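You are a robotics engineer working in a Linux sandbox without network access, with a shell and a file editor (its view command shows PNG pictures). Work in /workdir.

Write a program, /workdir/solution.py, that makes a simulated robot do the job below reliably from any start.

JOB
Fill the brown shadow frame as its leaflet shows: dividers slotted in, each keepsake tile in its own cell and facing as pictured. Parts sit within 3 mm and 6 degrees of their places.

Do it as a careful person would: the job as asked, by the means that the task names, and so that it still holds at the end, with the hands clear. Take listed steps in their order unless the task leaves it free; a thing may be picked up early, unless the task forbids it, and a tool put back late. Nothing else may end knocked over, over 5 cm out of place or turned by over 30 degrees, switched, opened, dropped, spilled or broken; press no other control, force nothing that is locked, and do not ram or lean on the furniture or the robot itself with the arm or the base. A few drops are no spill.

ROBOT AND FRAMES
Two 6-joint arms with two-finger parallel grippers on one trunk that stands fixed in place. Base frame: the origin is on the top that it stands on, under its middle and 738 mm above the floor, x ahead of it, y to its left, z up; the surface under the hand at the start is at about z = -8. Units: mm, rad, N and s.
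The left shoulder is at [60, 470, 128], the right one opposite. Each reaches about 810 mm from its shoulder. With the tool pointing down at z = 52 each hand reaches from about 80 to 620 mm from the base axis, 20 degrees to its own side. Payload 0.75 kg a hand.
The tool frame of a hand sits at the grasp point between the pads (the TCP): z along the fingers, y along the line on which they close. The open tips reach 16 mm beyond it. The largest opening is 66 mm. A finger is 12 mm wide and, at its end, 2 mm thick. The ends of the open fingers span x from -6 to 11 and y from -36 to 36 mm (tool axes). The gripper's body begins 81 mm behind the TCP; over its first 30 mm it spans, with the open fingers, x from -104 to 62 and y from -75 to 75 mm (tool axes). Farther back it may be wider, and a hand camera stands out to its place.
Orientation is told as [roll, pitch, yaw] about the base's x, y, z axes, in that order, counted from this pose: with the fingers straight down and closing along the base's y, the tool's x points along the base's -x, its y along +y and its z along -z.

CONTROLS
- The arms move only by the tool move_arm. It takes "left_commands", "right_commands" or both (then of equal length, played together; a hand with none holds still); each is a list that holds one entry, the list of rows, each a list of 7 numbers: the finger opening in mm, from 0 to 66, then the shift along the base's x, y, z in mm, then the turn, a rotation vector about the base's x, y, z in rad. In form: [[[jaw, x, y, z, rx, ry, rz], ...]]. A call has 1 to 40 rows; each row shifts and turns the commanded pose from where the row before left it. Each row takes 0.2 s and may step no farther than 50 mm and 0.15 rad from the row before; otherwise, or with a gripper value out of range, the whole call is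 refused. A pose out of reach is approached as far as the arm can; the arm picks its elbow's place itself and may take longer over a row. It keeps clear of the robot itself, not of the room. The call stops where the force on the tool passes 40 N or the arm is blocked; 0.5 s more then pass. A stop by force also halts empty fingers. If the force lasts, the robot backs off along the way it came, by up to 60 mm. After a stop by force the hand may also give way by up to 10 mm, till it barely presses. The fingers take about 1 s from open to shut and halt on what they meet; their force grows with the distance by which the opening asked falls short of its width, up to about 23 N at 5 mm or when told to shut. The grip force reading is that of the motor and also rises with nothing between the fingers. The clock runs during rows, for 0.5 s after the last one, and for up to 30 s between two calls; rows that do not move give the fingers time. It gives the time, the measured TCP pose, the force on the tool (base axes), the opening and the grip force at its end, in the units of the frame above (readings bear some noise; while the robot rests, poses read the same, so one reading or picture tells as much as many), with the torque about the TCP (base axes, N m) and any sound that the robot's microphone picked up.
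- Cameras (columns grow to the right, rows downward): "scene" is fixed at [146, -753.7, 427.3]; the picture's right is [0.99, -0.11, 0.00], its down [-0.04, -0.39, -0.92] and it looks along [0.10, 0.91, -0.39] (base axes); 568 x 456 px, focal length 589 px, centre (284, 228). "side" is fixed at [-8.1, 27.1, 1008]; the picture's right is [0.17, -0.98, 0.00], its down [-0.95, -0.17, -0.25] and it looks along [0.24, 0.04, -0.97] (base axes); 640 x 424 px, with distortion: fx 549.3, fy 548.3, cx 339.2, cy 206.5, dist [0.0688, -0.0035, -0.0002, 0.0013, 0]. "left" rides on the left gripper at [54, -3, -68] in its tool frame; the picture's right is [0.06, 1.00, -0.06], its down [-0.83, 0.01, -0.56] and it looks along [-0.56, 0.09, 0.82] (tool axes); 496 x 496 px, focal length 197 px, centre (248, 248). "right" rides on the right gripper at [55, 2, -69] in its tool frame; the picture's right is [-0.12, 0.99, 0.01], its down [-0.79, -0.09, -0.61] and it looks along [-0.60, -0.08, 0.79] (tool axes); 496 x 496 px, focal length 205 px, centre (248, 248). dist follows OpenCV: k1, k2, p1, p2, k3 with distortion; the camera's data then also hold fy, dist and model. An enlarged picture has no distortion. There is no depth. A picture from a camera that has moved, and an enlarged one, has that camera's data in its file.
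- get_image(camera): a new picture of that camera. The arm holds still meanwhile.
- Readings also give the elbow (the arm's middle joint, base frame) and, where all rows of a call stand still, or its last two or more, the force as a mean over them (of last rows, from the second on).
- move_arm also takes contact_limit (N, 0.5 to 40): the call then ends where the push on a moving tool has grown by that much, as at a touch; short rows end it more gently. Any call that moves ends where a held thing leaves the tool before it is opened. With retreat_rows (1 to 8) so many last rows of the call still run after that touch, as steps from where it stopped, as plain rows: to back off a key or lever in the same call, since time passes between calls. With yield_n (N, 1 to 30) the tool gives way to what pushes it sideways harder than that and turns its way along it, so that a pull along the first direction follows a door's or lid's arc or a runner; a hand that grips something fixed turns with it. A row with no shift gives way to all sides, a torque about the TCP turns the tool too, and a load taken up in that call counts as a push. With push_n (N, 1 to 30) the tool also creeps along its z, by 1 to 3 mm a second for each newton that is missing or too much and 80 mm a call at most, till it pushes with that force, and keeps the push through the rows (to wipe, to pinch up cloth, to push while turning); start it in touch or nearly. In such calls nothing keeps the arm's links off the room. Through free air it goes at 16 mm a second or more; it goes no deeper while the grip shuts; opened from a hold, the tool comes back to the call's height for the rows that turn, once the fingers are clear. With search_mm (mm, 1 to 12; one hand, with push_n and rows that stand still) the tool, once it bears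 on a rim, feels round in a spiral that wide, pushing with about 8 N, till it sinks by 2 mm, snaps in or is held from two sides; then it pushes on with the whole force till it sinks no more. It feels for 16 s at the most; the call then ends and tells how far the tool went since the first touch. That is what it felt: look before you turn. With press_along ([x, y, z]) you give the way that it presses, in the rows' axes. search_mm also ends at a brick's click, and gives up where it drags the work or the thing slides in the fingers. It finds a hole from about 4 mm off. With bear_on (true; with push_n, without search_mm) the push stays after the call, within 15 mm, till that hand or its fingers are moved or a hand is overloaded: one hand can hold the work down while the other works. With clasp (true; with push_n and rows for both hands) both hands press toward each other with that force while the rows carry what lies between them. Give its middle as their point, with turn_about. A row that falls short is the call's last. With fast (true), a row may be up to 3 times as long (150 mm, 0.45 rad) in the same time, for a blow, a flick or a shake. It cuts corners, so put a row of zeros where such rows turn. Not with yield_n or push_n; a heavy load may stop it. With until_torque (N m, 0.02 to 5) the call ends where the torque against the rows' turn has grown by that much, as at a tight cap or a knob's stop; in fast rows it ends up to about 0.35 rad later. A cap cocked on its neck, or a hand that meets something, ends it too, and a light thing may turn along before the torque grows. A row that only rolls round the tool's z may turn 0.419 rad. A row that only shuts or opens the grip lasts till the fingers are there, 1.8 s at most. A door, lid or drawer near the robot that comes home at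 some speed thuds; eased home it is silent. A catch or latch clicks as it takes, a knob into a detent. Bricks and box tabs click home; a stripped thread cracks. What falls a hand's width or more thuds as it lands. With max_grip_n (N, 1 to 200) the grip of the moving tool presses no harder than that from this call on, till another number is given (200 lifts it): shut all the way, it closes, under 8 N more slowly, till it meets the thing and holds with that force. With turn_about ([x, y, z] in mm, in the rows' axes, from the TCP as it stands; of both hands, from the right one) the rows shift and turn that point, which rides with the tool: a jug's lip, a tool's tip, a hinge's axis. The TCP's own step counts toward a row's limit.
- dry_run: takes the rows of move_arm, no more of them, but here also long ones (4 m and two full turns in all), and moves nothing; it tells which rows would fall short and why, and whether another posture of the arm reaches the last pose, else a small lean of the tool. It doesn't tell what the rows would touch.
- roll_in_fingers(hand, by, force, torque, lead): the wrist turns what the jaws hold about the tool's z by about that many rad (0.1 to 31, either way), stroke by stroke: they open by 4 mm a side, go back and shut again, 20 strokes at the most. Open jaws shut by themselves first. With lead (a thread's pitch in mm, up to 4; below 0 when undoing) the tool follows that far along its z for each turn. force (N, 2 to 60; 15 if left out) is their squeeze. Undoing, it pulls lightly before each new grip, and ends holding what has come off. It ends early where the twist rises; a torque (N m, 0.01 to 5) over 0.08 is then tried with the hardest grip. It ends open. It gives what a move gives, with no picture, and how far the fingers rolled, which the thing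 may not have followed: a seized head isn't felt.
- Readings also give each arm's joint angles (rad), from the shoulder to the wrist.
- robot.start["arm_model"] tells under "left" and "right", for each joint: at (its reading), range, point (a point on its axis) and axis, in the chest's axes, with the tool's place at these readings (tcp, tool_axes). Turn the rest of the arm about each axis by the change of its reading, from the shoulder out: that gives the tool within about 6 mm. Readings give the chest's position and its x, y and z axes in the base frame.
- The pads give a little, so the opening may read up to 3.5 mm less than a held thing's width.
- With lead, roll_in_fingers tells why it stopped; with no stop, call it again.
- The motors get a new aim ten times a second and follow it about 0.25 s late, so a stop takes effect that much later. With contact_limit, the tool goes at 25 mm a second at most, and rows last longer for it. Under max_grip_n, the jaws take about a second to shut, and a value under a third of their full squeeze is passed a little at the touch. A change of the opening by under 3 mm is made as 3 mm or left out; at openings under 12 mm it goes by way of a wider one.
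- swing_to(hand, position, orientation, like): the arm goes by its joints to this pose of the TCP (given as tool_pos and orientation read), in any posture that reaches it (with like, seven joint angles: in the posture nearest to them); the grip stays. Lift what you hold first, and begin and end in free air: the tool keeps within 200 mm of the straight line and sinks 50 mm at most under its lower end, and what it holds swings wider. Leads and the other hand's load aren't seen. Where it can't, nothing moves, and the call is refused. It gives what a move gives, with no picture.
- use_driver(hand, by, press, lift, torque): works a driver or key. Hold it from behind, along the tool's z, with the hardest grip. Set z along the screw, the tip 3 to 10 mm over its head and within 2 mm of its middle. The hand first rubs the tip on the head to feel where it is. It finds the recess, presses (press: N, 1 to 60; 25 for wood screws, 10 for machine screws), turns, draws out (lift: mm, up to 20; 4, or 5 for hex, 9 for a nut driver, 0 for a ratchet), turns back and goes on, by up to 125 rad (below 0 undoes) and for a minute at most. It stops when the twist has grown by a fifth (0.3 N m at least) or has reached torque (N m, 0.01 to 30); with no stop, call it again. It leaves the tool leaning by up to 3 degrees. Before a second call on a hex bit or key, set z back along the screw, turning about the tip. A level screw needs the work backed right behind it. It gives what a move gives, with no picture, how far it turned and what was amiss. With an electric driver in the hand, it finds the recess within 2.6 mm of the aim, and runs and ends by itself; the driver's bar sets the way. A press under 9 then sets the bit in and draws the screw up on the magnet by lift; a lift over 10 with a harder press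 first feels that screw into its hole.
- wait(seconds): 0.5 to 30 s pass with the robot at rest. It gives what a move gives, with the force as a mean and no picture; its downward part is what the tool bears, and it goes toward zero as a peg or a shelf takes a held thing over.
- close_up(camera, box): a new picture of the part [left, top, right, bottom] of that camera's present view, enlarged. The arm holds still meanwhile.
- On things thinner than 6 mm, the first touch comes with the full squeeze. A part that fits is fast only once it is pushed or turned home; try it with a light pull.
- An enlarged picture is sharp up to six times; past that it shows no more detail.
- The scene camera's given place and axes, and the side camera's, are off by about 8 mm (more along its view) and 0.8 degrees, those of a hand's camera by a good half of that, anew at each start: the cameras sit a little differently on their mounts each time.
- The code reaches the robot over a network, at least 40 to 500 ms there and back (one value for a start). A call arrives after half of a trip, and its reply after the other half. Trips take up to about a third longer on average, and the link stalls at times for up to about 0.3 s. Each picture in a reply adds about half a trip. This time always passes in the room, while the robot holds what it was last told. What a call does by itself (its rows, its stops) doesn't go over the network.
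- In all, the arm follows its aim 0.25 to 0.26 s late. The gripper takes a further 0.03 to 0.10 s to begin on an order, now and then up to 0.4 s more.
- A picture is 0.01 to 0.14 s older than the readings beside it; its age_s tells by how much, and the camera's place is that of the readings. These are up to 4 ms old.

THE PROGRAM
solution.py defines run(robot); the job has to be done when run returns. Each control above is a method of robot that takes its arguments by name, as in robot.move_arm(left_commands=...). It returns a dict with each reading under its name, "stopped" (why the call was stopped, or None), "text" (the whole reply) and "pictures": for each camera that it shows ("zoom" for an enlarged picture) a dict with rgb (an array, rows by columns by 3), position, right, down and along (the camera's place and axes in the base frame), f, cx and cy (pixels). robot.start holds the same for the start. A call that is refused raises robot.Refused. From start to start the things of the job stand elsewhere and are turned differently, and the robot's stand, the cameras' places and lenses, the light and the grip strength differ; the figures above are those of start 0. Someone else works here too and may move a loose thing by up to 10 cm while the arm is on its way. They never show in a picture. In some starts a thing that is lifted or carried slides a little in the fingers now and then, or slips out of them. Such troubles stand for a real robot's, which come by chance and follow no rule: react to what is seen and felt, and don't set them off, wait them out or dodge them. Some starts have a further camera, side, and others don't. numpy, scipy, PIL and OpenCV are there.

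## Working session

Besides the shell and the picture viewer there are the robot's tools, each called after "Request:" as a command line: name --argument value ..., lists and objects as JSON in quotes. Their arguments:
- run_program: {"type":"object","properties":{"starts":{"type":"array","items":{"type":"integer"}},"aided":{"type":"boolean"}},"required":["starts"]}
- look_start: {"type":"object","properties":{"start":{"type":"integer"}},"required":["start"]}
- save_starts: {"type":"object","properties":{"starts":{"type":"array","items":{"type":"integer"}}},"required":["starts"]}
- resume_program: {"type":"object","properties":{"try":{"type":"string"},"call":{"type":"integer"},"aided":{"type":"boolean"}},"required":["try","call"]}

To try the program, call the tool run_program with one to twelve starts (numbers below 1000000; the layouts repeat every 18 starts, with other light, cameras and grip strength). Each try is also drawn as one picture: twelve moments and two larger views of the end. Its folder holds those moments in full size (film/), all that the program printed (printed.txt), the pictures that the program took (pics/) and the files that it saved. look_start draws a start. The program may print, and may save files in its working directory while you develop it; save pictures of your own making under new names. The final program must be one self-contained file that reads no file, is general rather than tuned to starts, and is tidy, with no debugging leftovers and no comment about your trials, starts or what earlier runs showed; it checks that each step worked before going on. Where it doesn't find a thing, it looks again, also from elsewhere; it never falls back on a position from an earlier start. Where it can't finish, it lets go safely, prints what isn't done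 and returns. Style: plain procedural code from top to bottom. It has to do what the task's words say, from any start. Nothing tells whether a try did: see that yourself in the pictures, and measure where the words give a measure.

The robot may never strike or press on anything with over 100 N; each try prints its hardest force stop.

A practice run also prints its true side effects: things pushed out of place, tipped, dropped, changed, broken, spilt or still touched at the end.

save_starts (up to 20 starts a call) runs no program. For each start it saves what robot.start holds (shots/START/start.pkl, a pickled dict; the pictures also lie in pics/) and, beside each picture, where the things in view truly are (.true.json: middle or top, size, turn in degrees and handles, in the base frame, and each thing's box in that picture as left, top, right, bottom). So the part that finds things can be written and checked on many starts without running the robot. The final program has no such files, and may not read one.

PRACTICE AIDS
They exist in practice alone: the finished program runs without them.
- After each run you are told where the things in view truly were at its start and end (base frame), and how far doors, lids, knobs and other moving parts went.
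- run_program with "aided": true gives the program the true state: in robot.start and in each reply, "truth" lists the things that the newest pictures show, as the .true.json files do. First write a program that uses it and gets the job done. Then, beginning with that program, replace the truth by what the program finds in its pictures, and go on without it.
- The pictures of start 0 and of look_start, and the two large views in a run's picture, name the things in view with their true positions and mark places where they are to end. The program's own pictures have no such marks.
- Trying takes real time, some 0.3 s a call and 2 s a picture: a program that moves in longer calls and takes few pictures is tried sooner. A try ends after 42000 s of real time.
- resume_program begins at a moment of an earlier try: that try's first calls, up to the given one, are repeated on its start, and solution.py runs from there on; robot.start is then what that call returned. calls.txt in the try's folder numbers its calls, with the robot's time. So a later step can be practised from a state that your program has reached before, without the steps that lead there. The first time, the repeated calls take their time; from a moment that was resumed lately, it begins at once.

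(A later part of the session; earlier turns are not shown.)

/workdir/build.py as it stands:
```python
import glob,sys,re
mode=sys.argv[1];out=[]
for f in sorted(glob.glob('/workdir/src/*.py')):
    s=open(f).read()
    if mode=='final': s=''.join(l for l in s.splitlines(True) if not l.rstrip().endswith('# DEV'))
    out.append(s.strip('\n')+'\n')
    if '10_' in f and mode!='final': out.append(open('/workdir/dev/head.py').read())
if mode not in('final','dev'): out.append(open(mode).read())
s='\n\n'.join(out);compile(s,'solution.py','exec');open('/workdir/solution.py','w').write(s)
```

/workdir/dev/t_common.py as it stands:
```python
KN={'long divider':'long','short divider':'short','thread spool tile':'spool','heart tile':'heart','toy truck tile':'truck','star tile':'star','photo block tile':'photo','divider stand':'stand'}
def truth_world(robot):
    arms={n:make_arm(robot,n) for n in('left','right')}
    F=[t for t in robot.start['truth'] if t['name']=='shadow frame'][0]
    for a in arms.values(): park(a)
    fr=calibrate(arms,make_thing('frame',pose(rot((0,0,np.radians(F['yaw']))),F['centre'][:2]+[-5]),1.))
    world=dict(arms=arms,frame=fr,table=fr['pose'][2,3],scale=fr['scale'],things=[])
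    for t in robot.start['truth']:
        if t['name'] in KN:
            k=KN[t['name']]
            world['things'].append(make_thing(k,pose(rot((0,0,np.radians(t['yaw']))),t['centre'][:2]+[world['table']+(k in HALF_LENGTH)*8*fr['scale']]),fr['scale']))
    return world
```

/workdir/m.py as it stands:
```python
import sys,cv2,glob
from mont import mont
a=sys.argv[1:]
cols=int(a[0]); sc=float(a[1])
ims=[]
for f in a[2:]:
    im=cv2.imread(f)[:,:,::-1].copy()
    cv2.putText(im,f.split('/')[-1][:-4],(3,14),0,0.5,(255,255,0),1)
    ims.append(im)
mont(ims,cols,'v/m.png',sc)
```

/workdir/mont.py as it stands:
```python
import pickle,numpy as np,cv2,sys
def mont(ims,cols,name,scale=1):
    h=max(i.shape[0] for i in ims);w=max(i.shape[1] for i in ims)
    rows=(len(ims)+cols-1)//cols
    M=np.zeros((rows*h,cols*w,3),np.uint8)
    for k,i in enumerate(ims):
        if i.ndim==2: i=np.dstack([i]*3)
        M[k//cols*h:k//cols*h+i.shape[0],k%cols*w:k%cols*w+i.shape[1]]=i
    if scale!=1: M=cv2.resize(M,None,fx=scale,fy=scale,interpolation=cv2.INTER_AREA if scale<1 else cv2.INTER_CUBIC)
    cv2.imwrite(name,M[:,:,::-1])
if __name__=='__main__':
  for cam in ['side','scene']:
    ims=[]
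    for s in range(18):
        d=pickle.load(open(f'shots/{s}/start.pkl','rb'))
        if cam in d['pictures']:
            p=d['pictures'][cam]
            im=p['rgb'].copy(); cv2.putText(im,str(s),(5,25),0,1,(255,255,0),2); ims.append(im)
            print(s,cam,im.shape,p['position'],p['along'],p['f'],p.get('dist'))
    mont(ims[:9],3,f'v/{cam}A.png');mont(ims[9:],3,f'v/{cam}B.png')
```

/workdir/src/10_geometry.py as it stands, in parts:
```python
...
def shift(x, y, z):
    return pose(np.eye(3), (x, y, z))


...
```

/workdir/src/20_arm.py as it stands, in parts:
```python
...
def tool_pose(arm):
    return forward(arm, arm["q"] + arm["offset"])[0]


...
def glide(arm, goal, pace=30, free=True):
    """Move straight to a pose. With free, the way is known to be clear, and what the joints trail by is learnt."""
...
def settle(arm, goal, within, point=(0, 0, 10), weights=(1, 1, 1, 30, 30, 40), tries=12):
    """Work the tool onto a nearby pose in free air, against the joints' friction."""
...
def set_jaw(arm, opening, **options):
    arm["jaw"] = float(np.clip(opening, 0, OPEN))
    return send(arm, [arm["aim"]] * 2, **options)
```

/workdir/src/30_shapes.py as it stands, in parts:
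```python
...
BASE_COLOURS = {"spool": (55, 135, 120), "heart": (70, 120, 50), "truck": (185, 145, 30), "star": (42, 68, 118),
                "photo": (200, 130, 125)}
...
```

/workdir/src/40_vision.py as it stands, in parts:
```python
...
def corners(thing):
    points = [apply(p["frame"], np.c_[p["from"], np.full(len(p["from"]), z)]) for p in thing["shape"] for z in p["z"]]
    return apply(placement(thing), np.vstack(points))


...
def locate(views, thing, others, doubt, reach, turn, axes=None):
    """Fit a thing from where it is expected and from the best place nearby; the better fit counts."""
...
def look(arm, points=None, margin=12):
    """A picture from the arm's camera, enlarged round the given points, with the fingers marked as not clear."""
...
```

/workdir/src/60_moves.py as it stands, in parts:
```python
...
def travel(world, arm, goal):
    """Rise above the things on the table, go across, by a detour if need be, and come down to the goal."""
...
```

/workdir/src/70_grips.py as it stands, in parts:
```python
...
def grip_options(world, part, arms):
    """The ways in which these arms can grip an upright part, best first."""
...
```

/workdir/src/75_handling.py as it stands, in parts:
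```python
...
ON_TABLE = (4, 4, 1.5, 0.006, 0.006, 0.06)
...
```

Request:
run_program --starts '[9,1,3]' --aided true

```text
start 9: the program ran to its end; ended at 860 s after 545 calls; force stops 0; side effects: tray spool broken; tray star broken; picture: runs/011_start9/film.png
truly, at the start (base frame, mm): shadow frame middle [217.0, 81.0, 11.0], turned -86.0 degrees; long divider middle [172.0, 261.0, 16.0], turned -76.0 degrees; short divider middle [244.0, 279.0, 16.0], turned 104.0 degrees; long divider middle [192.0, 265.0, 16.0], turned -77.0 degrees; short divider middle [280.0, 288.0, 16.0], turned 104.0 degrees; toy truck tile middle [369.0, -119.0, 15.0], turned 70.0 degrees; thread spool tile middle [100.0, -49.0, 18.0], turned 0.0 degrees; heart tile middle [388.0, -245.0, 14.0], turned -5.0 degrees; star tile middle [256.0, -189.0, 14.0], turned 161.0 degrees; photo block tile middle [318.0, -397.0, 14.0], turned 6.0 degrees; frame leaflet middle [520.0, 153.0, 124.0], turned -90.0 degrees; divider stand middle [226.0, 274.0, 6.0], turned -76.0 degrees
truly, at the end (base frame, mm): shadow frame middle [221.0, 71.0, 11.0], turned -86.0 degrees; long divider middle [200.0, 70.0, 13.0], turned -86.0 degrees; short divider middle [219.0, 98.0, 13.0], turned -176.0 degrees; long divider middle [242.0, 73.0, 13.0], turned -86.0 degrees; short divider middle [223.0, 45.0, 13.0], turned -176.0 degrees; toy truck tile middle [222.0, 72.0, 20.0], turned -86.0 degrees; thread spool tile middle [257.0, 127.0, 22.0], turned -86.0 degrees; heart tile middle [266.0, 19.0, 19.0], turned -86.0 degrees; star tile middle [176.0, 119.0, 19.0], turned -86.0 degrees; photo block tile middle [183.0, 15.0, 19.0], turned -85.0 degrees; divider stand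 middle [229.0, 275.0, 6.0], turned -76.0 degrees; title cover middle [358.0, -554.0, 15.0], turned -80.0 degrees; frame leaflet middle [520.0, 153.0, 124.0], turned -90.0 degrees; pink album page middle [262.0, -572.0, 16.0], turned -80.0 degrees; yellow album page middle [453.0, -537.0, 16.0], turned -80.0 degrees; page rest middle [371.0, -625.0, 6.0], turned -80.0 degrees
long left True True 12
long left True True 9
short left True True 8
short left True True 10
spool left True True 8
heart right True True 5
The left arm stopped: None
The left arm stopped: None
The left arm stopped: None
The left arm stopped: None
The left arm stopped: None
The left arm stopped: None
truck right True True 14
The left arm stopped: None
The left arm stopped: None
The left arm stopped: None
The right arm stopped: None
star right True False 0
The left arm stopped: None
The left arm stopped: None
The left arm stopped: None
photo right True True 11

start 1: the program ran to its end; ended at 1284 s after 737 calls; force stops 5, the hardest at 49 N; side effects: tray spool broken; tray star broken; picture: runs/011_start1/film.png
truly, at the start (base frame, mm): shadow frame middle [194.0, 36.0, 14.0], turned 14.0 degrees; long divider middle [177.0, 243.0, 19.0], turned -57.0 degrees; short divider middle [250.0, 290.0, 20.0], turned 123.0 degrees; long divider middle [213.0, 266.0, 19.0], turned -57.0 degrees; short divider middle [286.0, 313.0, 20.0], turned 136.0 degrees; toy truck tile middle [322.0, -186.0, 18.0], turned 9.0 degrees; thread spool tile middle [354.0, -294.0, 21.0], turned 73.0 degrees; heart tile middle [247.0, -330.0, 17.0], turned -117.0 degrees; star tile middle [411.0, -23.0, 17.0], turned -47.0 degrees; photo block tile middle [504.0, -176.0, 17.0], turned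 -15.0 degrees; divider stand middle [231.0, 278.0, 8.0], turned -57.0 degrees; frame leaflet middle [547.0, 76.0, 123.0], turned -77.0 degrees
truly, at the end (base frame, mm): shadow frame middle [185.0, 31.0, 14.0], turned 25.0 degrees; long divider middle [175.0, 53.0, 16.0], turned 25.0 degrees; short divider middle [213.0, 44.0, 16.0], turned 115.0 degrees; long divider middle [195.0, 9.0, 16.0], turned 25.0 degrees; short divider middle [157.0, 18.0, 16.0], turned 115.0 degrees; toy truck tile middle [184.0, 32.0, 24.0], turned 25.0 degrees; thread spool tile middle [113.0, 52.0, 27.0], turned -155.0 degrees; heart tile middle [247.0, -330.0, 17.0], turned -117.0 degrees; star tile middle [149.0, -38.0, 40.0], turned 49.0 degrees; photo block tile middle [261.0, 12.0, 23.0], turned 25.0 degrees; divider stand middle [230.0, 277.0, 8.0], turned -58.0 degrees; pink album page middle [375.0, -518.0, 18.0], turned -94.0 degrees; title cover middle [472.0, -525.0, 16.0], turned -94.0 degrees; page rest middle [466.0, -604.0, 7.0], turned -94.0 degrees; back cover middle [365.0, -676.0, 34.0], turned -94.0 degrees; yellow album page middle [568.0, -531.0, 18.0], turned -94.0 degrees
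long left True False 13
long left True True 10
short left True True 9
The right arm stopped: None
The right arm stopped: None
The right arm stopped: None
The right arm stopped: None
The right arm stopped: None
The right arm stopped: None
short left True True 16
spool right True True 20
The left arm stopped: None
The left arm stopped: None
The left arm stopped: stopped in row 6 (left hand): the force on the tool passed its limit at 49 N (the readings are from after the stop) (hand on the other arm); the commanded pose is now the measured one
The right arm stopped: None
no pick
The left arm stopped: None
truck right True True 9
The left arm stopped: None
The left arm stopped: None
The left arm stopped: stopped in row 25 (left hand): the force on the tool passed its limit at 48 N (the readings are from after the stop) (hand on the other arm); the commanded pose is now the measured one
The right arm stopped: None
star right True False 33
The left arm stopped: None
The right arm stopped: None
The right arm stopped: None
The right arm stopped: None
The right arm stopped: None
The right arm stopped: None
The right arm stopped: stopped in row 18 (right hand): the force on the tool passed its limit at 40 N (the readings are from after the stop); the commanded pose is now the measured one
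The right arm stopped: None
The right arm stopped: None
The right arm stopped: None
The right arm stopped: None
The right arm stopped: stopped in row 16 (right hand): the force on the tool passed its limit at 40 N (the readings are from after the stop); the commanded pose is now the measured one
The right arm stopped: None
The right arm stopped: None
The right arm stopped: None
The right arm stopped: None
The right arm stopped: None
The right arm stopped: stopped in row 10 (right hand): the force on the tool passed its limit at 40 N (the readings are from after the stop); the commanded pose is now the measured one
The right arm stopped: None
photo right True False 29
The right arm stopped: None
The left arm stopped: None

start 3: the program ran to its end; ended at 638 s after 458 calls; force stops 1, the hardest at 40 N; side effects: none; picture: runs/011_start3/film.png
truly, at the start (base frame, mm): shadow frame middle [309.0, 76.0, 4.0], turned -54.0 degrees; long divider middle [244.0, 339.0, 10.0], turned -57.0 degrees; short divider middle [316.0, 360.0, 10.0], turned 105.0 degrees; long divider middle [290.0, 372.0, 10.0], turned -76.0 degrees; short divider middle [353.0, 370.0, 10.0], turned 105.0 degrees; toy truck tile middle [216.0, -164.0, 9.0], turned 166.0 degrees; thread spool tile middle [361.0, -100.0, 11.0], turned -84.0 degrees; heart tile middle [333.0, -279.0, 8.0], turned 106.0 degrees; star tile middle [297.0, -147.0, 8.0], turned 3.0 degrees; photo block tile middle [398.0, -198.0, 8.0], turned -162.0 degrees; divider stand middle [298.0, 355.0, -1.0], turned -75.0 degrees; frame leaflet middle [580.0, 140.0, 120.0], turned -86.0 degrees; title cover middle [339.0, -432.0, 10.0], turned -91.0 degrees; yellow album page middle [425.0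, -433.0, 11.0], turned -91.0 degrees
truly, at the end (base frame, mm): shadow frame middle [310.0, 77.0, 4.0], turned -54.0 degrees; long divider middle [293.0, 64.0, 7.0], turned -54.0 degrees; short divider middle [375.0, 187.0, 7.0], turned 66.0 degrees; long divider middle [328.0, 90.0, 7.0], turned -54.0 degrees; short divider middle [326.0, 55.0, 7.0], turned 36.0 degrees; toy truck tile middle [337.0, 71.0, 34.0], turned -61.0 degrees; thread spool tile middle [361.0, -100.0, 11.0], turned -84.0 degrees; heart tile middle [377.0, 56.0, 12.0], turned -55.0 degrees; star tile middle [297.0, -147.0, 8.0], turned 3.0 degrees; photo block tile middle [398.0, -198.0, 8.0], turned -162.0 degrees; pink album page middle [252.0, -431.0, 11.0], turned -91.0 degrees; title cover middle [339.0, -432.0, 10.0], turned -91.0 degrees; divider stand middle [297.0, 355.0, -1.0], turned -75.0 degrees; yellow album page middle [425.0, -433.0, 11.0], turned -91.0 degrees; page rest middle [338.0, -508.0, 0.0], turned -91.0 degrees; back cover middle [251.0, -584.0, 27.0], turned -91.0 degrees
long left True False 33
long left True True 8
The right arm stopped: None
The right arm stopped: None
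The right arm stopped: None
The right arm stopped: None
The right arm stopped: None
The right arm stopped: None
The right arm stopped: None
The right arm stopped: None
The left arm stopped: stopped in row 12 (left hand): the force on the tool passed its limit at 40 N (the readings are from after the stop) (hand on the other arm); the commanded pose is now the measured one
short left False False 0
short left True True 16
The right arm stopped: None
The right arm stopped: None
The right arm stopped: None
The left arm stopped: None
no pick
The right arm stopped: None
The right arm stopped: None
heart right True True 10
The right arm stopped: None
truck right True False 0
The right arm stopped: None
no pick
The right arm stopped: None
no pick
```

```bash
cd /workdir; sed -n '/^== long/,$p' runs/011_start9/log.txt | grep -v "^left_\|^right_" | cut -c1-190 | head -130
```

```text
== long left 0.05629848717972684 [ 3.7   0.   23.45  0.    0.    0.  ]
hover 29 0.9345794392523364 214 [-1.44  0.08  0.69  0.01 -0.1   0.05]
shut 2.0 2.8013170738763704 [-0.68 -0.12 -0.07  0.15  0.26 -0.13]
  sight 30 [0.99 0.73 0.41] at [ 2.01 -1.02 31.4   0.07 -0.51  0.28] held [ 0.53 -0.14  0.14 -0.36 -0.51 -0.22] [219.09  81.6 ] [-0.2  0.2  0. ]
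  settled (1.5, 5, np.float64(1.484566886201739))
  sight 32 [1.   0.71 0.44] at [ 1.02  1.03 23.43  0.21  0.5   0.09] held [-0.02 -0.31 -0.03 -0.76 -0.31 -0.21] [218.69  81.48] [ 0.1 -0.2 -1.5]
  settled (0.6, 14, np.float64(0.4979796396918544))
  sight 34 [0.99 0.71 0.46] at [-0.14  0.03 21.34 -0.17  0.66  0.03] held [-0.07 -0.13 -0.12 -0.77 -0.33 -0.27] [218.85  81.36] [-0.4  0.5 -0.1]
  sight 36 [0.99 0.7  0.48] at [ 1.08 -0.14 19.82 -0.08 -0.3  -0.14] held [ 0.21 -0.14 -0.38 -0.9  -0.63 -0.4 ] [219.05  81.48] [ 0.5 -1.7  2.2]
  sight 38 [0.99 0.7  0.45] at [-0.03  0.13 16.23 -0.24 -0.33 -0.07] held [ 0.8  -0.5   1.64 -0.64 -0.61 -0.33] [218.12  81.33] [-0.5  0.8  0.9]
  sight 40 [1.   0.68 0.38] at [ 1.03  0.48 14.41 -0.31 -1.89 -0.01] held [ 0.25 -0.38 -1.52 -0.7  -2.39 -0.35] [218.07  81.19] [ 0.2 -0.4  0.1]
  sight 42 [0.99 0.68 0.43] at [ 0.77  0.78 11.85 -0.04  1.29 -0.11] held [-0.21 -0.39 -0.05 -0.56 -0.92 -0.22] [218.61  81.62] [0.2 2.4 0.9]
  sight 44 [0.96 0.68 0.33] at [-0.66  0.15  8.54 -0.47 -1.29 -0.05] held [ 1.78 -0.15 -1.89 -0.27 -2.46 -0.4 ] [218.77  80.58] [ 0.8 -2.4 -0.7]
  sight 46 [0.99 0.66 0.32] at [-0.16  0.53  6.03 -0.29 -0.06  0.02] held [ 1.44 -0.3  -1.49 -0.09 -2.28 -0.36] [219.85  79.62] [-0.7  2.5  0.9]
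  sight 48 [0.97 0.64 0.31] at [-0.53  0.48  2.68  0.02 -0.81 -0.02] held [ 1.58 -0.15 -1.95  0.09 -2.68 -0.41] [220.66  77.69] [-0.1  0.1  3.3]
  sight 50 [0.97 0.63 0.33] at [-1.65  0.51  1.79 -0.32 -1.59  0.04] held [ 3.58  0.21 -1.89  0.23 -4.24 -0.41] [221.33  76.15] [-0.2  2.7  1.8]
  sight 52 [0.98 0.63 0.28] at [-2.74  0.49  0.13  0.19  0.14  0.03] held [ 4.41 -0.18  0.06  0.24 -3.63 -0.23] [222.35  73.32] [-1.6  3.5  2.3]
== long left 0.07375689143719089 [ 3.7   0.   23.45  0.    0.    0.  ]
hover 54 0.933920704845815 227 [-1.71 -0.18  0.59 -0.   -0.05  0.19]
shut 2.0 2.8013170738763704 [ 0.27 -0.17 -0.16  0.26  0.16  0.04]
  sight 55 [1.   0.7  0.46] at [ 0.72  0.58 31.42  0.5   0.44 -0.07] held [-0.8  -0.42  0.11 -0.36 -0.06 -0.22] [222.44  73.3 ] [ 0.  -0.2  0.5]
  settled (1.5, 1, np.float64(1.4709587842288654))
  sight 57 [1.   0.66 0.51] at [-0.15  1.34 25.37  1.11  0.   -0.15] held [-0.66 -0.29  0.4  -0.39 -0.   -0.22] [222.52  73.11] [ 0.5 -0.6  0.2]
  settled (0.6, 12, np.float64(0.48857895020979486))
  sight 59 [0.98 0.66 0.53] at [-0.12 -0.37 21.96  0.66  0.07  0.01] held [-0.67 -0.01  0.32 -0.41  0.07 -0.2 ] [222.71  72.98] [ 0.6 -1.  -0.1]
  sight 61 [0.99 0.65 0.58] at [-0.21 -0.36 19.46 -0.04 -0.36  0.19] held [-0.28  0.04  1.03 -0.27  0.06 -0.24] [222.83  73.27] [-0.9 -0.6  0.4]
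  sight 63 [1.   0.64 0.53] at [ 0.17 -0.31 16.44 -0.32  0.04 -0.06] held [-0.65 -0.2   0.61 -0.1   0.1  -0.21] [222.48  73.23] [-0.6  2.3  0.5]
  sight 65 [0.98 0.62 0.5 ] at [-0.82 -0.65 11.94  0.07 -0.32 -0.03] held [-0.39 -0.2   0.75 -0.    0.03 -0.26] [222.9  72.8] [-0.9 -0.9  0.4]
  sight 67 [0.99 0.65 0.54] at [ 0.19 -0.34  8.02 -0.44  0.16  0.  ] held [-0.68 -0.41  0.79  0.3   0.09 -0.29] [222.49  73.23] [-1.1  1.8 -0.4]
  sight 69 [1.   0.65 0.54] at [-0.74 -0.77  4.24 -0.2  -0.18  0.04] held [-0.35 -0.58  1.08  0.66 -0.06 -0.29] [222.85  72.82] [ 1.1 -0.8  1.7]
  sight 71 [0.98 0.62 0.52] at [ 0.35 -0.41  1.51 -0.11 -0.04  0.14] held [-0.71  0.13  0.68  0.71  0.01 -0.33] [222.84  73.18] [-1.1  2.8  0.8]
== short left 0.17668802325810695 [ -3.7    0.    23.45   0.     0.   180.  ]
hover 73 0.9887640449438202 89 [ 0.55  0.42  0.29 -0.    0.03  0.26]
shut 2.0 2.8013170738763704 [-1.55  1.67 -1.09 -0.11 -0.52 -0.06]
  sight 74 [0.86 0.93 0.58] at [-2.51 -4.24 31.46  0.08  0.75 -0.29] held [ 1.49 -0.09  0.09  0.16  0.06 -0.32] [222.86  72.89] [-0.3  0.1  0.1]
  settled (1.5, 1, np.float64(0.6257000200723579))
  sight 76 [0.84 0.91 0.61] at [ 0.02 -0.22 24.06  0.88 -0.08 -0.  ] held [ 1.64 -0.15  0.35  0.22  0.   -0.36] [222.65  72.95] [-0.3  0.6  1.3]
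  settled (0.6, 3, np.float64(0.4104564683149151))
  sight 78 [0.88 0.92 0.61] at [ 0.21 -0.51 21.58  0.92 -0.18  0.02] held [ 1.38 -0.06  0.14  0.4   0.03 -0.32] [222.83  72.64] [ 0.9 -2.5 -0.1]
  sight 80 [0.83 0.91 0.6 ] at [-0.21 -1.36 18.8   0.26 -0.03  0.29] held [ 1.4  -0.17  0.47  0.33 -0.07 -0.37] [222.82  72.63] [-0.6  0.9  0.6]
  sight 82 [0.85 0.87 0.6 ] at [-0.24 -0.79 15.3   0.14 -0.21  0.05] held [ 1.37 -0.27  0.54  0.22  0.02 -0.36] [222.81  72.61] [0.2 1.2 0.1]
  sight 84 [0.84 0.85 0.59] at [ 0.5  -0.77  8.98 -0.53 -0.    0.14] held [ 2.01  0.66  1.19  0.04 -0.14 -0.44] [222.38  73.51] [ 1.  -1.3  0.2]
  sight 86 [0.84 0.83 0.53] at [ 0.03 -0.56  3.82 -0.92  0.01  0.  ] held [ 1.28 -0.15  0.65 -0.27  0.06 -0.43] [222.54  73.57] [0.2 0.1 1.5]
  sight 88 [0.87 0.84 0.68] at [ 0.08 -0.29  0.14 -0.39  0.25 -0.19] held [ 0.7  -0.34  0.91 -0.2   0.39 -0.48] [222.51  74.2 ] [ 0.6 -2.2  0.9]
== short left 0.19117129686767892 [ -3.7    0.    23.45   0.     0.   180.  ]
hover 90 0.7213114754098361 122 [ 1.07 -3.01  0.43 -0.38 -0.03  0.46]
shut 2.0 2.8013170738763704 [-0.93 -0.4   0.48 -0.34  0.16  0.55]
  sight 91 [0.83 0.81 0.57] at [-4.87 -1.65 33.67 -0.16  1.97 -0.62] held [ 0.88 -0.27 -0.34  0.25 -0.61 -0.31] [222.17  74.2 ] [-0.5  0.1  1.2]
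  settled (1.5, 1, np.float64(0.7398182666827672))
  sight 93 [0.84 0.76 0.64] at [-0.33 -0.49 24.76 -0.31  0.56  0.17] held [ 0.53 -0.16 -0.36  0.56 -0.8  -0.57] [222.41  74.27] [-0.3  1.5 -0.2]
  settled (0.6, 12, np.float64(0.3928143218131386))
  sight 95 [0.82 0.76 0.66] at [-0.38 -0.03 21.4   0.35  0.24 -0.06] held [ 0.56  0.18 -0.25  0.72 -0.72 -0.37] [222.16  74.29] [ 1.1 -2.1 -1.2]
  sight 97 [0.84 0.74 0.69] at [ 0.6  -0.68 19.71 -0.11  0.08 -0.  ] held [ 0.73  0.16  0.02  0.64 -0.67 -0.37] [221.92  74.3 ] [0.7 2.7 1.3]
  sight 99 [0.81 0.73 0.64] at [ 0.12  0.31 18.32  0.27  0.13 -0.21] held [ 0.79  0.1  -0.24  0.62 -0.62 -0.37] [222.    74.33] [-0.6  0.1  1.2]
  sight 101 [0.83 0.72 0.6 ] at [ 0.03 -0.06 16.91 -0.07  0.1  -0.19] held [ 0.68 -0.26 -0.06  0.52 -0.68 -0.4 ] [222.03  74.14] [0.1 0.  0.7]
  sight 103 [0.8  0.71 0.73] at [-0.38  0.17 14.22 -0.18  0.13 -0.1 ] held [ 0.49 -0.05 -0.2   0.34 -0.61 -0.42] [222.15  74.15] [0.1 0.9 0.1]
  sight 105 [0.79 0.72 0.64] at [-0.51 -0.16  9.55  0.06 -0.1  -0.32] held [ 0.99 -0.    0.16  0.28 -0.72 -0.42] [221.89  74.31] [ 0.2 -1.1  0.4]
  sight 107 [0.79 0.72 0.58] at [-0.34 -0.33  5.89  0.07 -0.1  -0.11] held [ 0.67  0.1  -0.27  0.21 -0.69 -0.39] [222.22  74.39] [-0.3  0.  -0.4]
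  sight 109 [0.8  0.71 0.59] at [-0.52 -0.08  2.49  0.08 -0.03 -0.18] held [ 0.42 -0.09  0.55 -0.06 -0.75 -0.3 ] [222.26  73.93] [-0.4 -0.1  1.4]
== spool left 0.19105721124244054 [ 3.7   0.   41.28  0.    0.    0.  ]
hover 111 0.7906976744186046 258 [ 0.88  0.48  1.19 -0.66 -0.74 -0.05]
shut 15.7 20.54299187509338 [-0.41  0.2   0.12 -0.07  0.13 -0.02]
  sight 112 [0.77 0.78 0.27] at [-2.17 -6.04 32.93 -0.46  3.94  0.97] held [ 0.57 -0.25 -0.32 -0.63  4.45 -0.29] [222.44  74.33] [ 0.5 -0.4  1. ]
  settled (1.5, 1, np.float64(0.9240469679747044))
  sight 114 [0.77 0.77 0.31] at [-0.07  0.02 25.16  1.3   2.69 -0.21] held [ 0.56 -0.15 -0.29 -1.3   4.86 -0.12] [222.34  74.22] [ 0.2 -1.8  0.2]
  settled (0.6, 14, np.float64(1.1133963936674125))
  sight 116 [0.77 0.75 0.33] at [ 1.5   0.46 21.05 -0.39 -1.37 -0.59] held [ 1.96  0.4  -0.05 -1.08  1.25  0.54] [222.23  74.28] [ 0.3 -0.3 -0.1]
  settled (0.6, 5, np.float64(0.3941432125931996))
  sight 118 [0.79 0.78 0.41] at [-0.45 -0.14 18.48 -0.86 -0.13 -0.29] held [ 2.21  1.76 -0.11 -0.35  0.95  0.74] [222.26  74.4 ] [-1.4  1.8  2. ]
  sight 120 [0.8  0.75 0.45] at [ 0.33 -0.96 16.01 -0.27 -0.12  0.57] held [ 0.36  2.52 -1.48 -0.3   0.72  0.37] [223.04  72.52] [ 0.4 -0.3  0.7]
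  sight 122 [0.77 0.73 0.4 ] at [ 0.23 -0.61 11.16  0.26  0.01 -0.09] held [ 0.47  2.83 -1.82 -0.47  0.5   0.09] [223.18  72.76] [0.2 0.3 0.8]
  sight 124 [0.75 0.74 0.34] at [ 0.98  0.13  7.68  0.43 -0.93 -0.1 ] held [ 0.3   3.28 -2.18 -0.59 -0.48  0.11] [222.9  72.5] [-0.5 -0.1  1.5]
  sight 126 [0.75 0.73 0.33] at [-0.49 -1.13  1.29  0.09  0.88 -0.51] held [ 0.71  2.38 -1.43 -0.69  0.34  0.21] [222.76  73.77] [-1.7  2.2  0.8]
== heart right 0.19360860774807398 [ 0.    9.12 34.75  0.    0.   90.  ]
hover 128 0.7651821862348178 247 [-0.53  0.05  0.86  0.65  0.36  0.02]
shut 24.7 28.666811389334857 [ 0.53  0.71  1.22 -0.58 -0.28 -0.03]
  sight 129 [0.88 0.92 0.43] at [-0.61  3.17 32.42  2.1  -0.31  0.19] held [-0.49  0.9  -1.11 -0.14  0.17  0.  ] [222.32  71.75] [-0.5 -0.2  0.6]
  settled (1.5, 1, np.float64(0.7800842955880902))
  sight 131 [0.92 0.93 0.44] at [-0.62  0.11 25.18  0.65 -0.69  0.22] held [-0.82  1.15 -0.26 -0.19  0.6  -0.07] [222.2   71.86] [-0.3 -0.8  0.3]
  settled (0.6, 2, np.float64(0.49703347890351285))
  sight 133 [0.9  0.93 0.56] at [-0.23  0.05 21.35  0.74 -1.08 -0.21] held [-0.67  1.15 -0.47 -0.13  0.25 -0.1 ] [222.24  71.89] [0.1 0.2 0.9]
  sight 135 [0.9  0.93 0.48] at [ 0.61 -0.91 10.98 -2.34  0.23  0.19] held [-1.5   0.79 -0.01 -0.92  2.17 -0.02] [222.02  71.38] [ 1.5  3.8 -0.1]
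  sight 137 [0.9  0.91 0.52] at [ 1.19  0.47  0.74  1.92 -0.21 -0.15] held [-0.76  0.01 -0.9  -1.37  0.2  -0.03] [222.45  69.59] [ 1.   3.1 -0.7]
== truck right 2.443868070840817 [ 2.77  0.   36.15  0.    0.    0.  ]
time: 589.1
left hand out of reach, approached as far as the arm can: row 5 (row 5: the arm would meet the other ar
time: 590.1
left hand out of reach, approached as far as the arm can: row 1 (row 1: the arm would meet the other arm
time: 591.1
left hand out of reach, approached as far as the arm can: row 1 (row 1: the arm would meet the other ar
time: 592.2
left hand out of reach, approached as far as the arm can: row 1 (row 1: the arm would meet the other 
time: 593.2
left hand out of reach, approached as far as the arm can: row 1 (row 1: the arm would meet the other arm
time: 594.3
left hand out of reach, approached as far as the arm can: row 1 (row 1: the arm would meet the other a
hover 139 0.6528189910979229 337 [-0.61  0.6   2.18  0.44  0.36 -0.01]
shut 15.7 16.15426179268707 [-0.14  0.18 -0.23  0.28 -0.29 -0.12]
  sight 140 [0.9  0.89 0.52] at [ 4.75  9.23 28.25  3.15 -0.6   0.62] held [ 0.33 -0.21 -0.25 -0.18  0.67  0.01] [222.5   69.47] [ 0.9  4.7 -0.4]
  settled (1.5, 2, np.float64(1.069793127492025))
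  sight 142 [0.89 0.89 0.42] at [-0.3   0.31 26.42  1.23  0.43  0.04] held [ 0.55 -0.48 -0.37 -0.27  0.54 -0.18] [222.47  69.35] [-1.1 -3.8 -0.8]
  settled (0.6, 2, np.float64(0.5035030683917558))
  sight 144 [0.87 0.86 0.39] at [-0.46 -0.34 20.17  1.53 -3.08 -0.59] held [ 3.49 -1.2   0.86 -0.6  -2.83  0.33] [222.49  69.45] [-0.3  1.5  1.1]
  settled (0.6, 14, np.float64(1.4080169738563895))
  sight 146 [0.95 0.87 0.46] at [-1.25  1.05 22.44 -0.14  3.72  0.52] held [ 0.6  -0.35 -0.27 -0.42  0.7  -0.21] [222.23  68.4 ] [1.4 4.3 0.4]
  sight 148 [0.89 0.89 0.48] at [ 2.7   1.75 23.14 -0.03 -0.09 -0.21] held [ 0.68 -0.24 -0.45 -0.3   0.56 -0.38] [222.36  68.47] [-0.7 -3.9 -0.8]
  sight 150 [0.88 0.88 0.46] at [ 0.39  1.49 21.84 -0.08  0.36 -0.26] held [ 0.91 -0.01 -0.42 -0.18  0.79 -0.47] [222.37  68.54] [-1.1 -3.4 -0.1]
  sight 152 [0.87 0.86 0.5 ] at [-0.15  0.88 19.29 -0.06  0.09 -0.21] held [ 0.63 -0.07 -0.36 -0.14  0.41 -0.48] [222.3   68.58] [0.1 0.6 0.5]
  sight 154 [0.91 0.85 0.45] at [-1.03  1.14 17.83  0.17  0.52  0.02] held [ 0.44 -0.17 -0.34 -0.11  0.55 -0.46] [222.51  69.04] [ 0.7  3.1 -0.1]
  sight 156 [0.89 0.86 0.51] at [ 0.02  0.91 15.52  0.1   0.28 -0.11] held [ 1.01  0.07 -0.68 -0.09  0.81 -0.37] [222.39  69.11] [-0.2 -2.5 -0.3]
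  sight 158 [0.87 0.85 0.51] at [ 1.25  0.51 12.76 -0.08 -0.08  0.39] held [-0.74 -0.59  0.5  -0.01  0.16 -0.65] [222.38  68.93] [-0.3 -1.2  0.2]
  sight 160 [0.88 0.84 0.51] at [-1.05  1.3  12.01  0.09  0.84  0.19] held [ 0.25 -0.04 -0.69  0.11  0.61 -0.55] [222.68  69.77] [-0.6 -1.1  0.5]
  sight 162 [0.89 0.85 0.54] at [-0.22  1.2  11.19  0.16  0.73  0.29] held [ 0.67  0.16 -0.63  0.3   0.81 -0.54] [222.95  70.28] [-0.8 -1.3  0.4]
  sight 164 [0.87 0.84 0.44] at [ 0.88  0.7   7.86 -0.31 -0.38 -0.88] held [ 0.05  0.13  0.39  0.53  0.25 -0.6 ] [222.82  69.99] [-0.3 -3.8 -0.9]
  sight 166 [0.87 0.83 0.4 ] at [ 0.31  0.58  1.76  0.21 -0.33 -0.01] held [ 0.06  0.2   0.46  0.6  -0.36 -0.43] [223.35  71.31] [1.  5.4 0.3]
== star right 2.1494833389204526 [  4.64  -7.78  33.34   9.    12.38 -71.6 ]
time: 706.9
left hand out of reach, approached as far as the arm can: row 9 (row 9: the arm would meet the other ar
time: 708.0
left hand out of reach, approached as far as the arm can: row 1 (row 1: the arm would meet the other 
time: 709.0
left hand out of reach, approached as far as the arm can: row 1 (row 1: the arm would meet the other a
hover 168 0.8898678414096917 227 [ 0.26 -0.26  0.24  0.06 -0.1   0.06]
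shut 21.6 26.145626022846123 [-0.15  0.01  1.76 -0.07 -0.16 -0.06]
time: 743.5
== photo right 0.2615850065186103 [ 0.    3.7  34.75  0.    0.   90.  ]
time: 748.0
left hand out of reach, approached as far as the arm can: row 10 (row 10: the arm would meet the other
time: 749.0
left hand out of reach, approached as far as the arm can: row 1 (row 1: the arm would meet the other 
```

View /workdir/runs/011_start9/film.png

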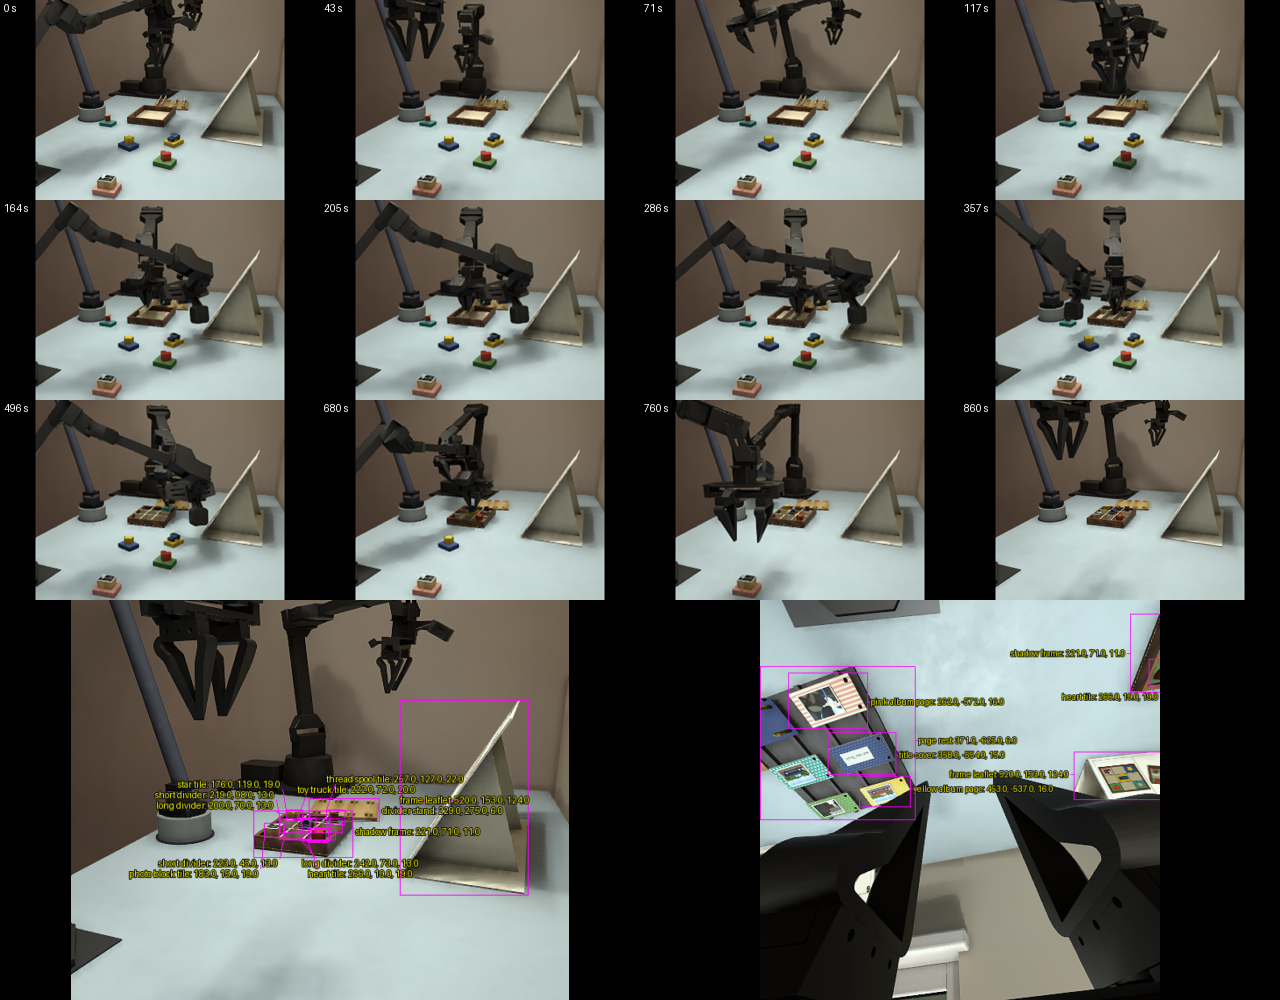

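```bash
cd /workdir && nproc; python3 m.py 3 0.62 runs/011_start9/{s114,s115,s131,s132,s052,s053}.jpg; grep -v "^left_\|^right_" runs/011_start9/log.txt | grep -i "sound\|crack\|snap" | head
```

```text
2
```

View /workdir/v/m.png

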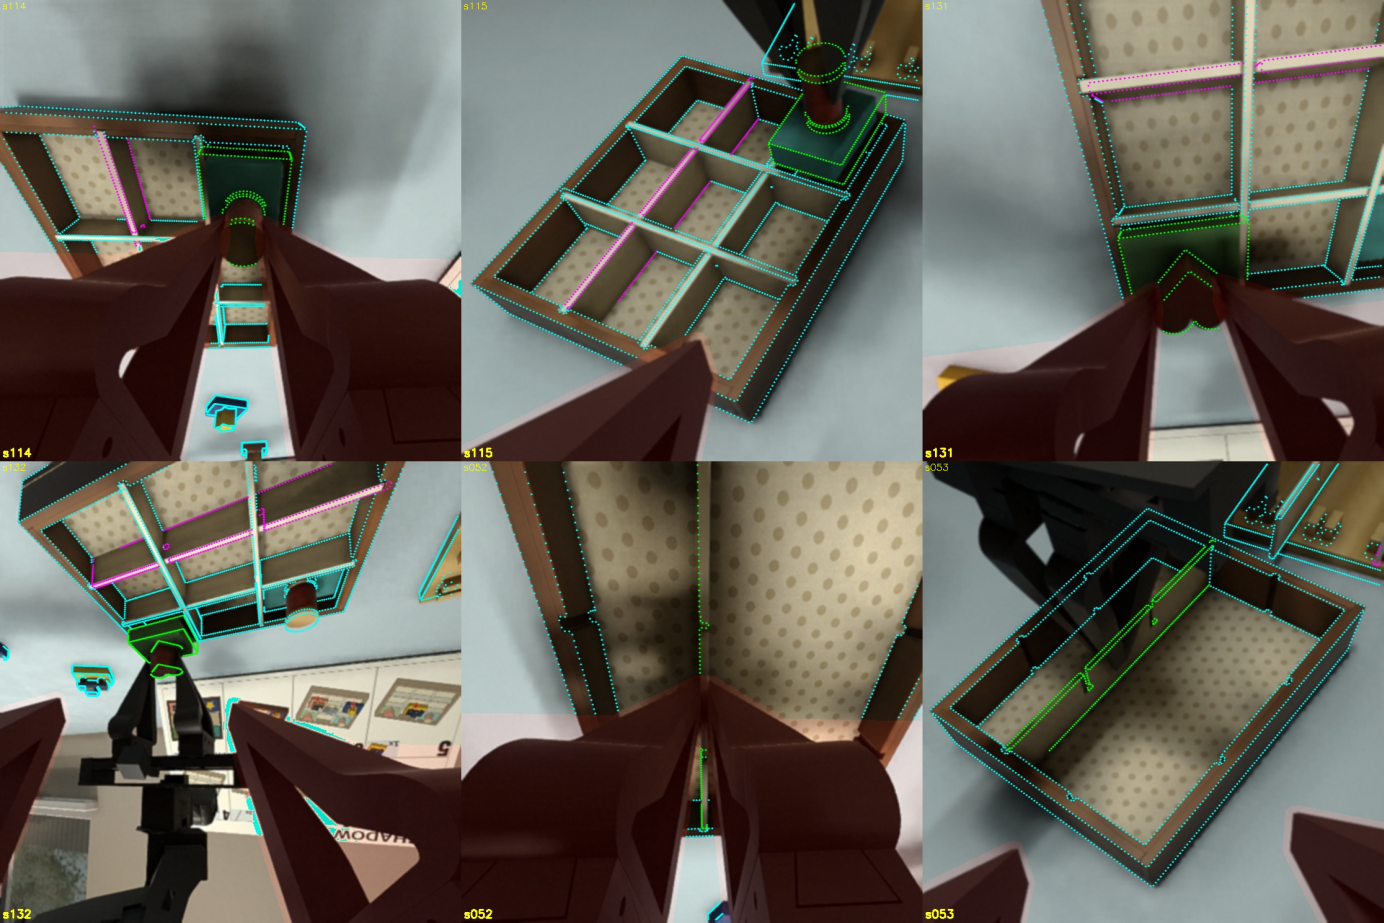

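```bash
cd /workdir && cat >> dev/t_common.py <<'E'
import os
START=int(os.getcwd().split('start')[-1]) if 'start' in os.getcwd() else -1
E
cat > dev/t_e3.py <<'E'
exec(open('/workdir/dev/t_common.py').read())
def run(robot):
    t0=time.time();print(os.getcwd(),time.strftime('%X'))
    w=truth_world(robot);k=w['scale'];fr=w['frame'];w['things'].append(fr);a=w['arms']['right']
    print('cal',time.time()-t0,time.process_time())
    F={9:200,27:14,45:8}.get(START,10)
    for p in w['things']:
        if p['kind'] not in BASE_COLOURS: continue
        m=grip_options(w,p,[a])[0];a['jaw']=m['opening']
        travel(w,a,shift(0,0,70)@p['pose']@m['grip']);v=look(a,corners(p));p.update(locate([v],p,[],ON_TABLE,8,.05))
        settle(a,shift(0,0,20)@p['pose']@m['grip'],2,tries=0);glide(a,shift(0,0,18)@p['pose']@m['grip'],15);glide(a,p['pose']@m['grip'],8);settle(a,p['pose']@m['grip'],1.2,tries=4)
        r=robot.move_arm(right_commands=[[[0,0,0,0,0,0,0]]*3],max_grip_n=F)
        print(p['kind'],round(m['width'],1),r['right_opening'],r['right_gripper_force'],[l for l in r['text'].split('\n') if not l.startswith(('left_','right_','chest','time'))])
        set_jaw(a,m['opening']);glide(a,shift(0,0,30)@tool_pose(a),10)
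    print(time.time()-t0,time.process_time(),time.strftime('%X'))
E
python3 build.py dev/t_e3.py
```

```text
(no output)
```

Request:
run_program --starts '[9,27,45]' --aided true

```text
start 9: the program crashed; ended at 98 s after 42 calls; force stops 0; side effects: none; picture: runs/012_start9/film.png
truly, at the start (base frame, mm): shadow frame middle [217.0, 81.0, 11.0], turned -86.0 degrees; long divider middle [172.0, 261.0, 16.0], turned -76.0 degrees; short divider middle [244.0, 279.0, 16.0], turned 104.0 degrees; long divider middle [192.0, 265.0, 16.0], turned -77.0 degrees; short divider middle [280.0, 288.0, 16.0], turned 104.0 degrees; toy truck tile middle [369.0, -119.0, 15.0], turned 70.0 degrees; thread spool tile middle [100.0, -49.0, 18.0], turned 0.0 degrees; heart tile middle [388.0, -245.0, 14.0], turned -5.0 degrees; star tile middle [256.0, -189.0, 14.0], turned 161.0 degrees; photo block tile middle [318.0, -397.0, 14.0], turned 6.0 degrees; frame leaflet middle [520.0, 153.0, 124.0], turned -90.0 degrees; divider stand middle [226.0, 274.0, 6.0], turned -76.0 degrees
truly, at the end (base frame, mm): shadow frame middle [217.0, 81.0, 11.0], turned -86.0 degrees; long divider middle [172.0, 261.0, 16.0], turned -76.0 degrees; short divider middle [244.0, 279.0, 16.0], turned 104.0 degrees; long divider middle [192.0, 265.0, 16.0], turned -77.0 degrees; short divider middle [280.0, 288.0, 16.0], turned 104.0 degrees; toy truck tile middle [369.0, -119.0, 15.0], turned 70.0 degrees; thread spool tile middle [100.0, -49.0, 18.0], turned 0.0 degrees; heart tile middle [388.0, -245.0, 14.0], turned -5.0 degrees; star tile middle [256.0, -189.0, 14.0], turned 161.0 degrees; photo block tile middle [318.0, -397.0, 14.0], turned 6.0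 degrees; divider stand middle [226.0, 274.0, 6.0], turned -76.0 degrees; frame leaflet middle [520.0, 153.0, 124.0], turned -90.0 degrees; title cover middle [358.0, -554.0, 15.0], turned -80.0 degrees
/workdir/runs/012_start9 17:55:29
cal 71.6816132068634 12.272931657
Traceback (most recent call last):
  File "solution.py", line 956, in run
    settle(a,shift(0,0,20)@p['pose']@m['grip'],2,tries=0);glide(a,shift(0,0,18)@p['pose']@m['grip'],15);glide(a,p['pose']@m['grip'],8);settle(a,p['pose']@m['grip'],1.2,tries=4)
    ~~~~~~^^^^^^^^^^^^^^^^^^^^^^^^^^^^^^^^^^^^^^^^^^^^^^^
  File "solution.py", line 292, in settle
    STAT.append((within, n, norm(miss)))  # DEV
                         ^
UnboundLocalError: cannot access local variable 'n' where it is not associated with a value

start 27: the program crashed; ended at 106 s after 42 calls; force stops 0; side effects: none; picture: runs/012_start27/film.png
truly, at the start (base frame, mm): shadow frame middle [217.0, 81.0, 11.0], turned -86.0 degrees; long divider middle [172.0, 261.0, 16.0], turned -76.0 degrees; short divider middle [244.0, 279.0, 16.0], turned 104.0 degrees; long divider middle [192.0, 265.0, 16.0], turned -77.0 degrees; short divider middle [280.0, 288.0, 16.0], turned 104.0 degrees; toy truck tile middle [369.0, -119.0, 15.0], turned 70.0 degrees; thread spool tile middle [100.0, -49.0, 18.0], turned 0.0 degrees; heart tile middle [388.0, -245.0, 14.0], turned -5.0 degrees; star tile middle [256.0, -189.0, 14.0], turned 161.0 degrees; photo block tile middle [318.0, -397.0, 14.0], turned 6.0 degrees; frame leaflet middle [520.0, 153.0, 124.0], turned -90.0 degrees; divider stand middle [226.0, 274.0, 6.0], turned -76.0 degrees
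truly, at the end (base frame, mm): shadow frame middle [217.0, 81.0, 11.0], turned -86.0 degrees; long divider middle [172.0, 261.0, 16.0], turned -76.0 degrees; short divider middle [244.0, 279.0, 16.0], turned 104.0 degrees; long divider middle [192.0, 265.0, 16.0], turned -77.0 degrees; short divider middle [280.0, 288.0, 16.0], turned 104.0 degrees; toy truck tile middle [369.0, -119.0, 15.0], turned 70.0 degrees; thread spool tile middle [100.0, -49.0, 18.0], turned 0.0 degrees; heart tile middle [388.0, -245.0, 14.0], turned -5.0 degrees; star tile middle [256.0, -189.0, 14.0], turned 161.0 degrees; photo block tile middle [318.0, -397.0, 14.0], turned 6.0 degrees; divider stand middle [226.0, 274.0, 6.0], turned -76.0 degrees; frame leaflet middle [520.0, 153.0, 124.0], turned -90.0 degrees; yellow album page middle [453.0, -537.0, 16.0], turned -80.0 degrees
/workdir/runs/012_start27 17:55:29
cal 75.16993641853333 11.936933365
Traceback (most recent call last):
  File "solution.py", line 956, in run
    settle(a,shift(0,0,20)@p['pose']@m['grip'],2,tries=0);glide(a,shift(0,0,18)@p['pose']@m['grip'],15);glide(a,p['pose']@m['grip'],8);settle(a,p['pose']@m['grip'],1.2,tries=4)
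    ~~~~~~^^^^^^^^^^^^^^^^^^^^^^^^^^^^^^^^^^^^^^^^^^^^^^^
  File "solution.py", line 292, in settle
    STAT.append((within, n, norm(miss)))  # DEV
                         ^
UnboundLocalError: cannot access local variable 'n' where it is not associated with a value

start 45: the program crashed; ended at 92 s after 42 calls; force stops 0; side effects: none; picture: runs/012_start45/film.png
truly, at the start (base frame, mm): shadow frame middle [217.0, 81.0, 11.0], turned -86.0 degrees; long divider middle [172.0, 261.0, 16.0], turned -76.0 degrees; short divider middle [244.0, 279.0, 16.0], turned 104.0 degrees; long divider middle [192.0, 265.0, 16.0], turned -77.0 degrees; short divider middle [280.0, 288.0, 16.0], turned 104.0 degrees; toy truck tile middle [369.0, -119.0, 15.0], turned 70.0 degrees; thread spool tile middle [100.0, -49.0, 18.0], turned 0.0 degrees; heart tile middle [388.0, -246.0, 14.0], turned -5.0 degrees; star tile middle [256.0, -189.0, 14.0], turned 161.0 degrees; photo block tile middle [318.0, -397.0, 14.0], turned 6.0 degrees; frame leaflet middle [520.0, 153.0, 124.0], turned -90.0 degrees; divider stand middle [226.0, 274.0, 6.0], turned -76.0 degrees
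truly, at the end (base frame, mm): shadow frame middle [217.0, 81.0, 11.0], turned -86.0 degrees; long divider middle [172.0, 261.0, 16.0], turned -76.0 degrees; short divider middle [244.0, 279.0, 16.0], turned 104.0 degrees; long divider middle [192.0, 265.0, 16.0], turned -77.0 degrees; short divider middle [280.0, 288.0, 16.0], turned 104.0 degrees; toy truck tile middle [369.0, -119.0, 15.0], turned 70.0 degrees; thread spool tile middle [100.0, -49.0, 18.0], turned 0.0 degrees; heart tile middle [388.0, -246.0, 14.0], turned -5.0 degrees; star tile middle [256.0, -189.0, 14.0], turned 161.0 degrees; photo block tile middle [318.0, -397.0, 14.0], turned 6.0 degrees; divider stand middle [226.0, 274.0, 6.0], turned -76.0 degrees; frame leaflet middle [520.0, 153.0, 124.0], turned -90.0 degrees; yellow album page middle [453.0, -537.0, 16.0], turned -80.0 degrees; title cover middle [358.0, -554.0, 15.0], turned -80.0 degrees
/workdir/runs/012_start45 17:55:29
cal 70.25677371025085 12.470268297
Traceback (most recent call last):
  File "solution.py", line 956, in run
    settle(a,shift(0,0,20)@p['pose']@m['grip'],2,tries=0);glide(a,shift(0,0,18)@p['pose']@m['grip'],15);glide(a,p['pose']@m['grip'],8);settle(a,p['pose']@m['grip'],1.2,tries=4)
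    ~~~~~~^^^^^^^^^^^^^^^^^^^^^^^^^^^^^^^^^^^^^^^^^^^^^^^
  File "solution.py", line 292, in settle
    STAT.append((within, n, norm(miss)))  # DEV
                         ^
UnboundLocalError: cannot access local variable 'n' where it is not associated with a value
```

```bash
cd /workdir && sed -i "s/settle(a,shift(0,0,20)@p\['pose'\]@m\['grip'\],2,tries=0);//" dev/t_e3.py && python3 build.py dev/t_e3.py
```

```text
(no output)
```

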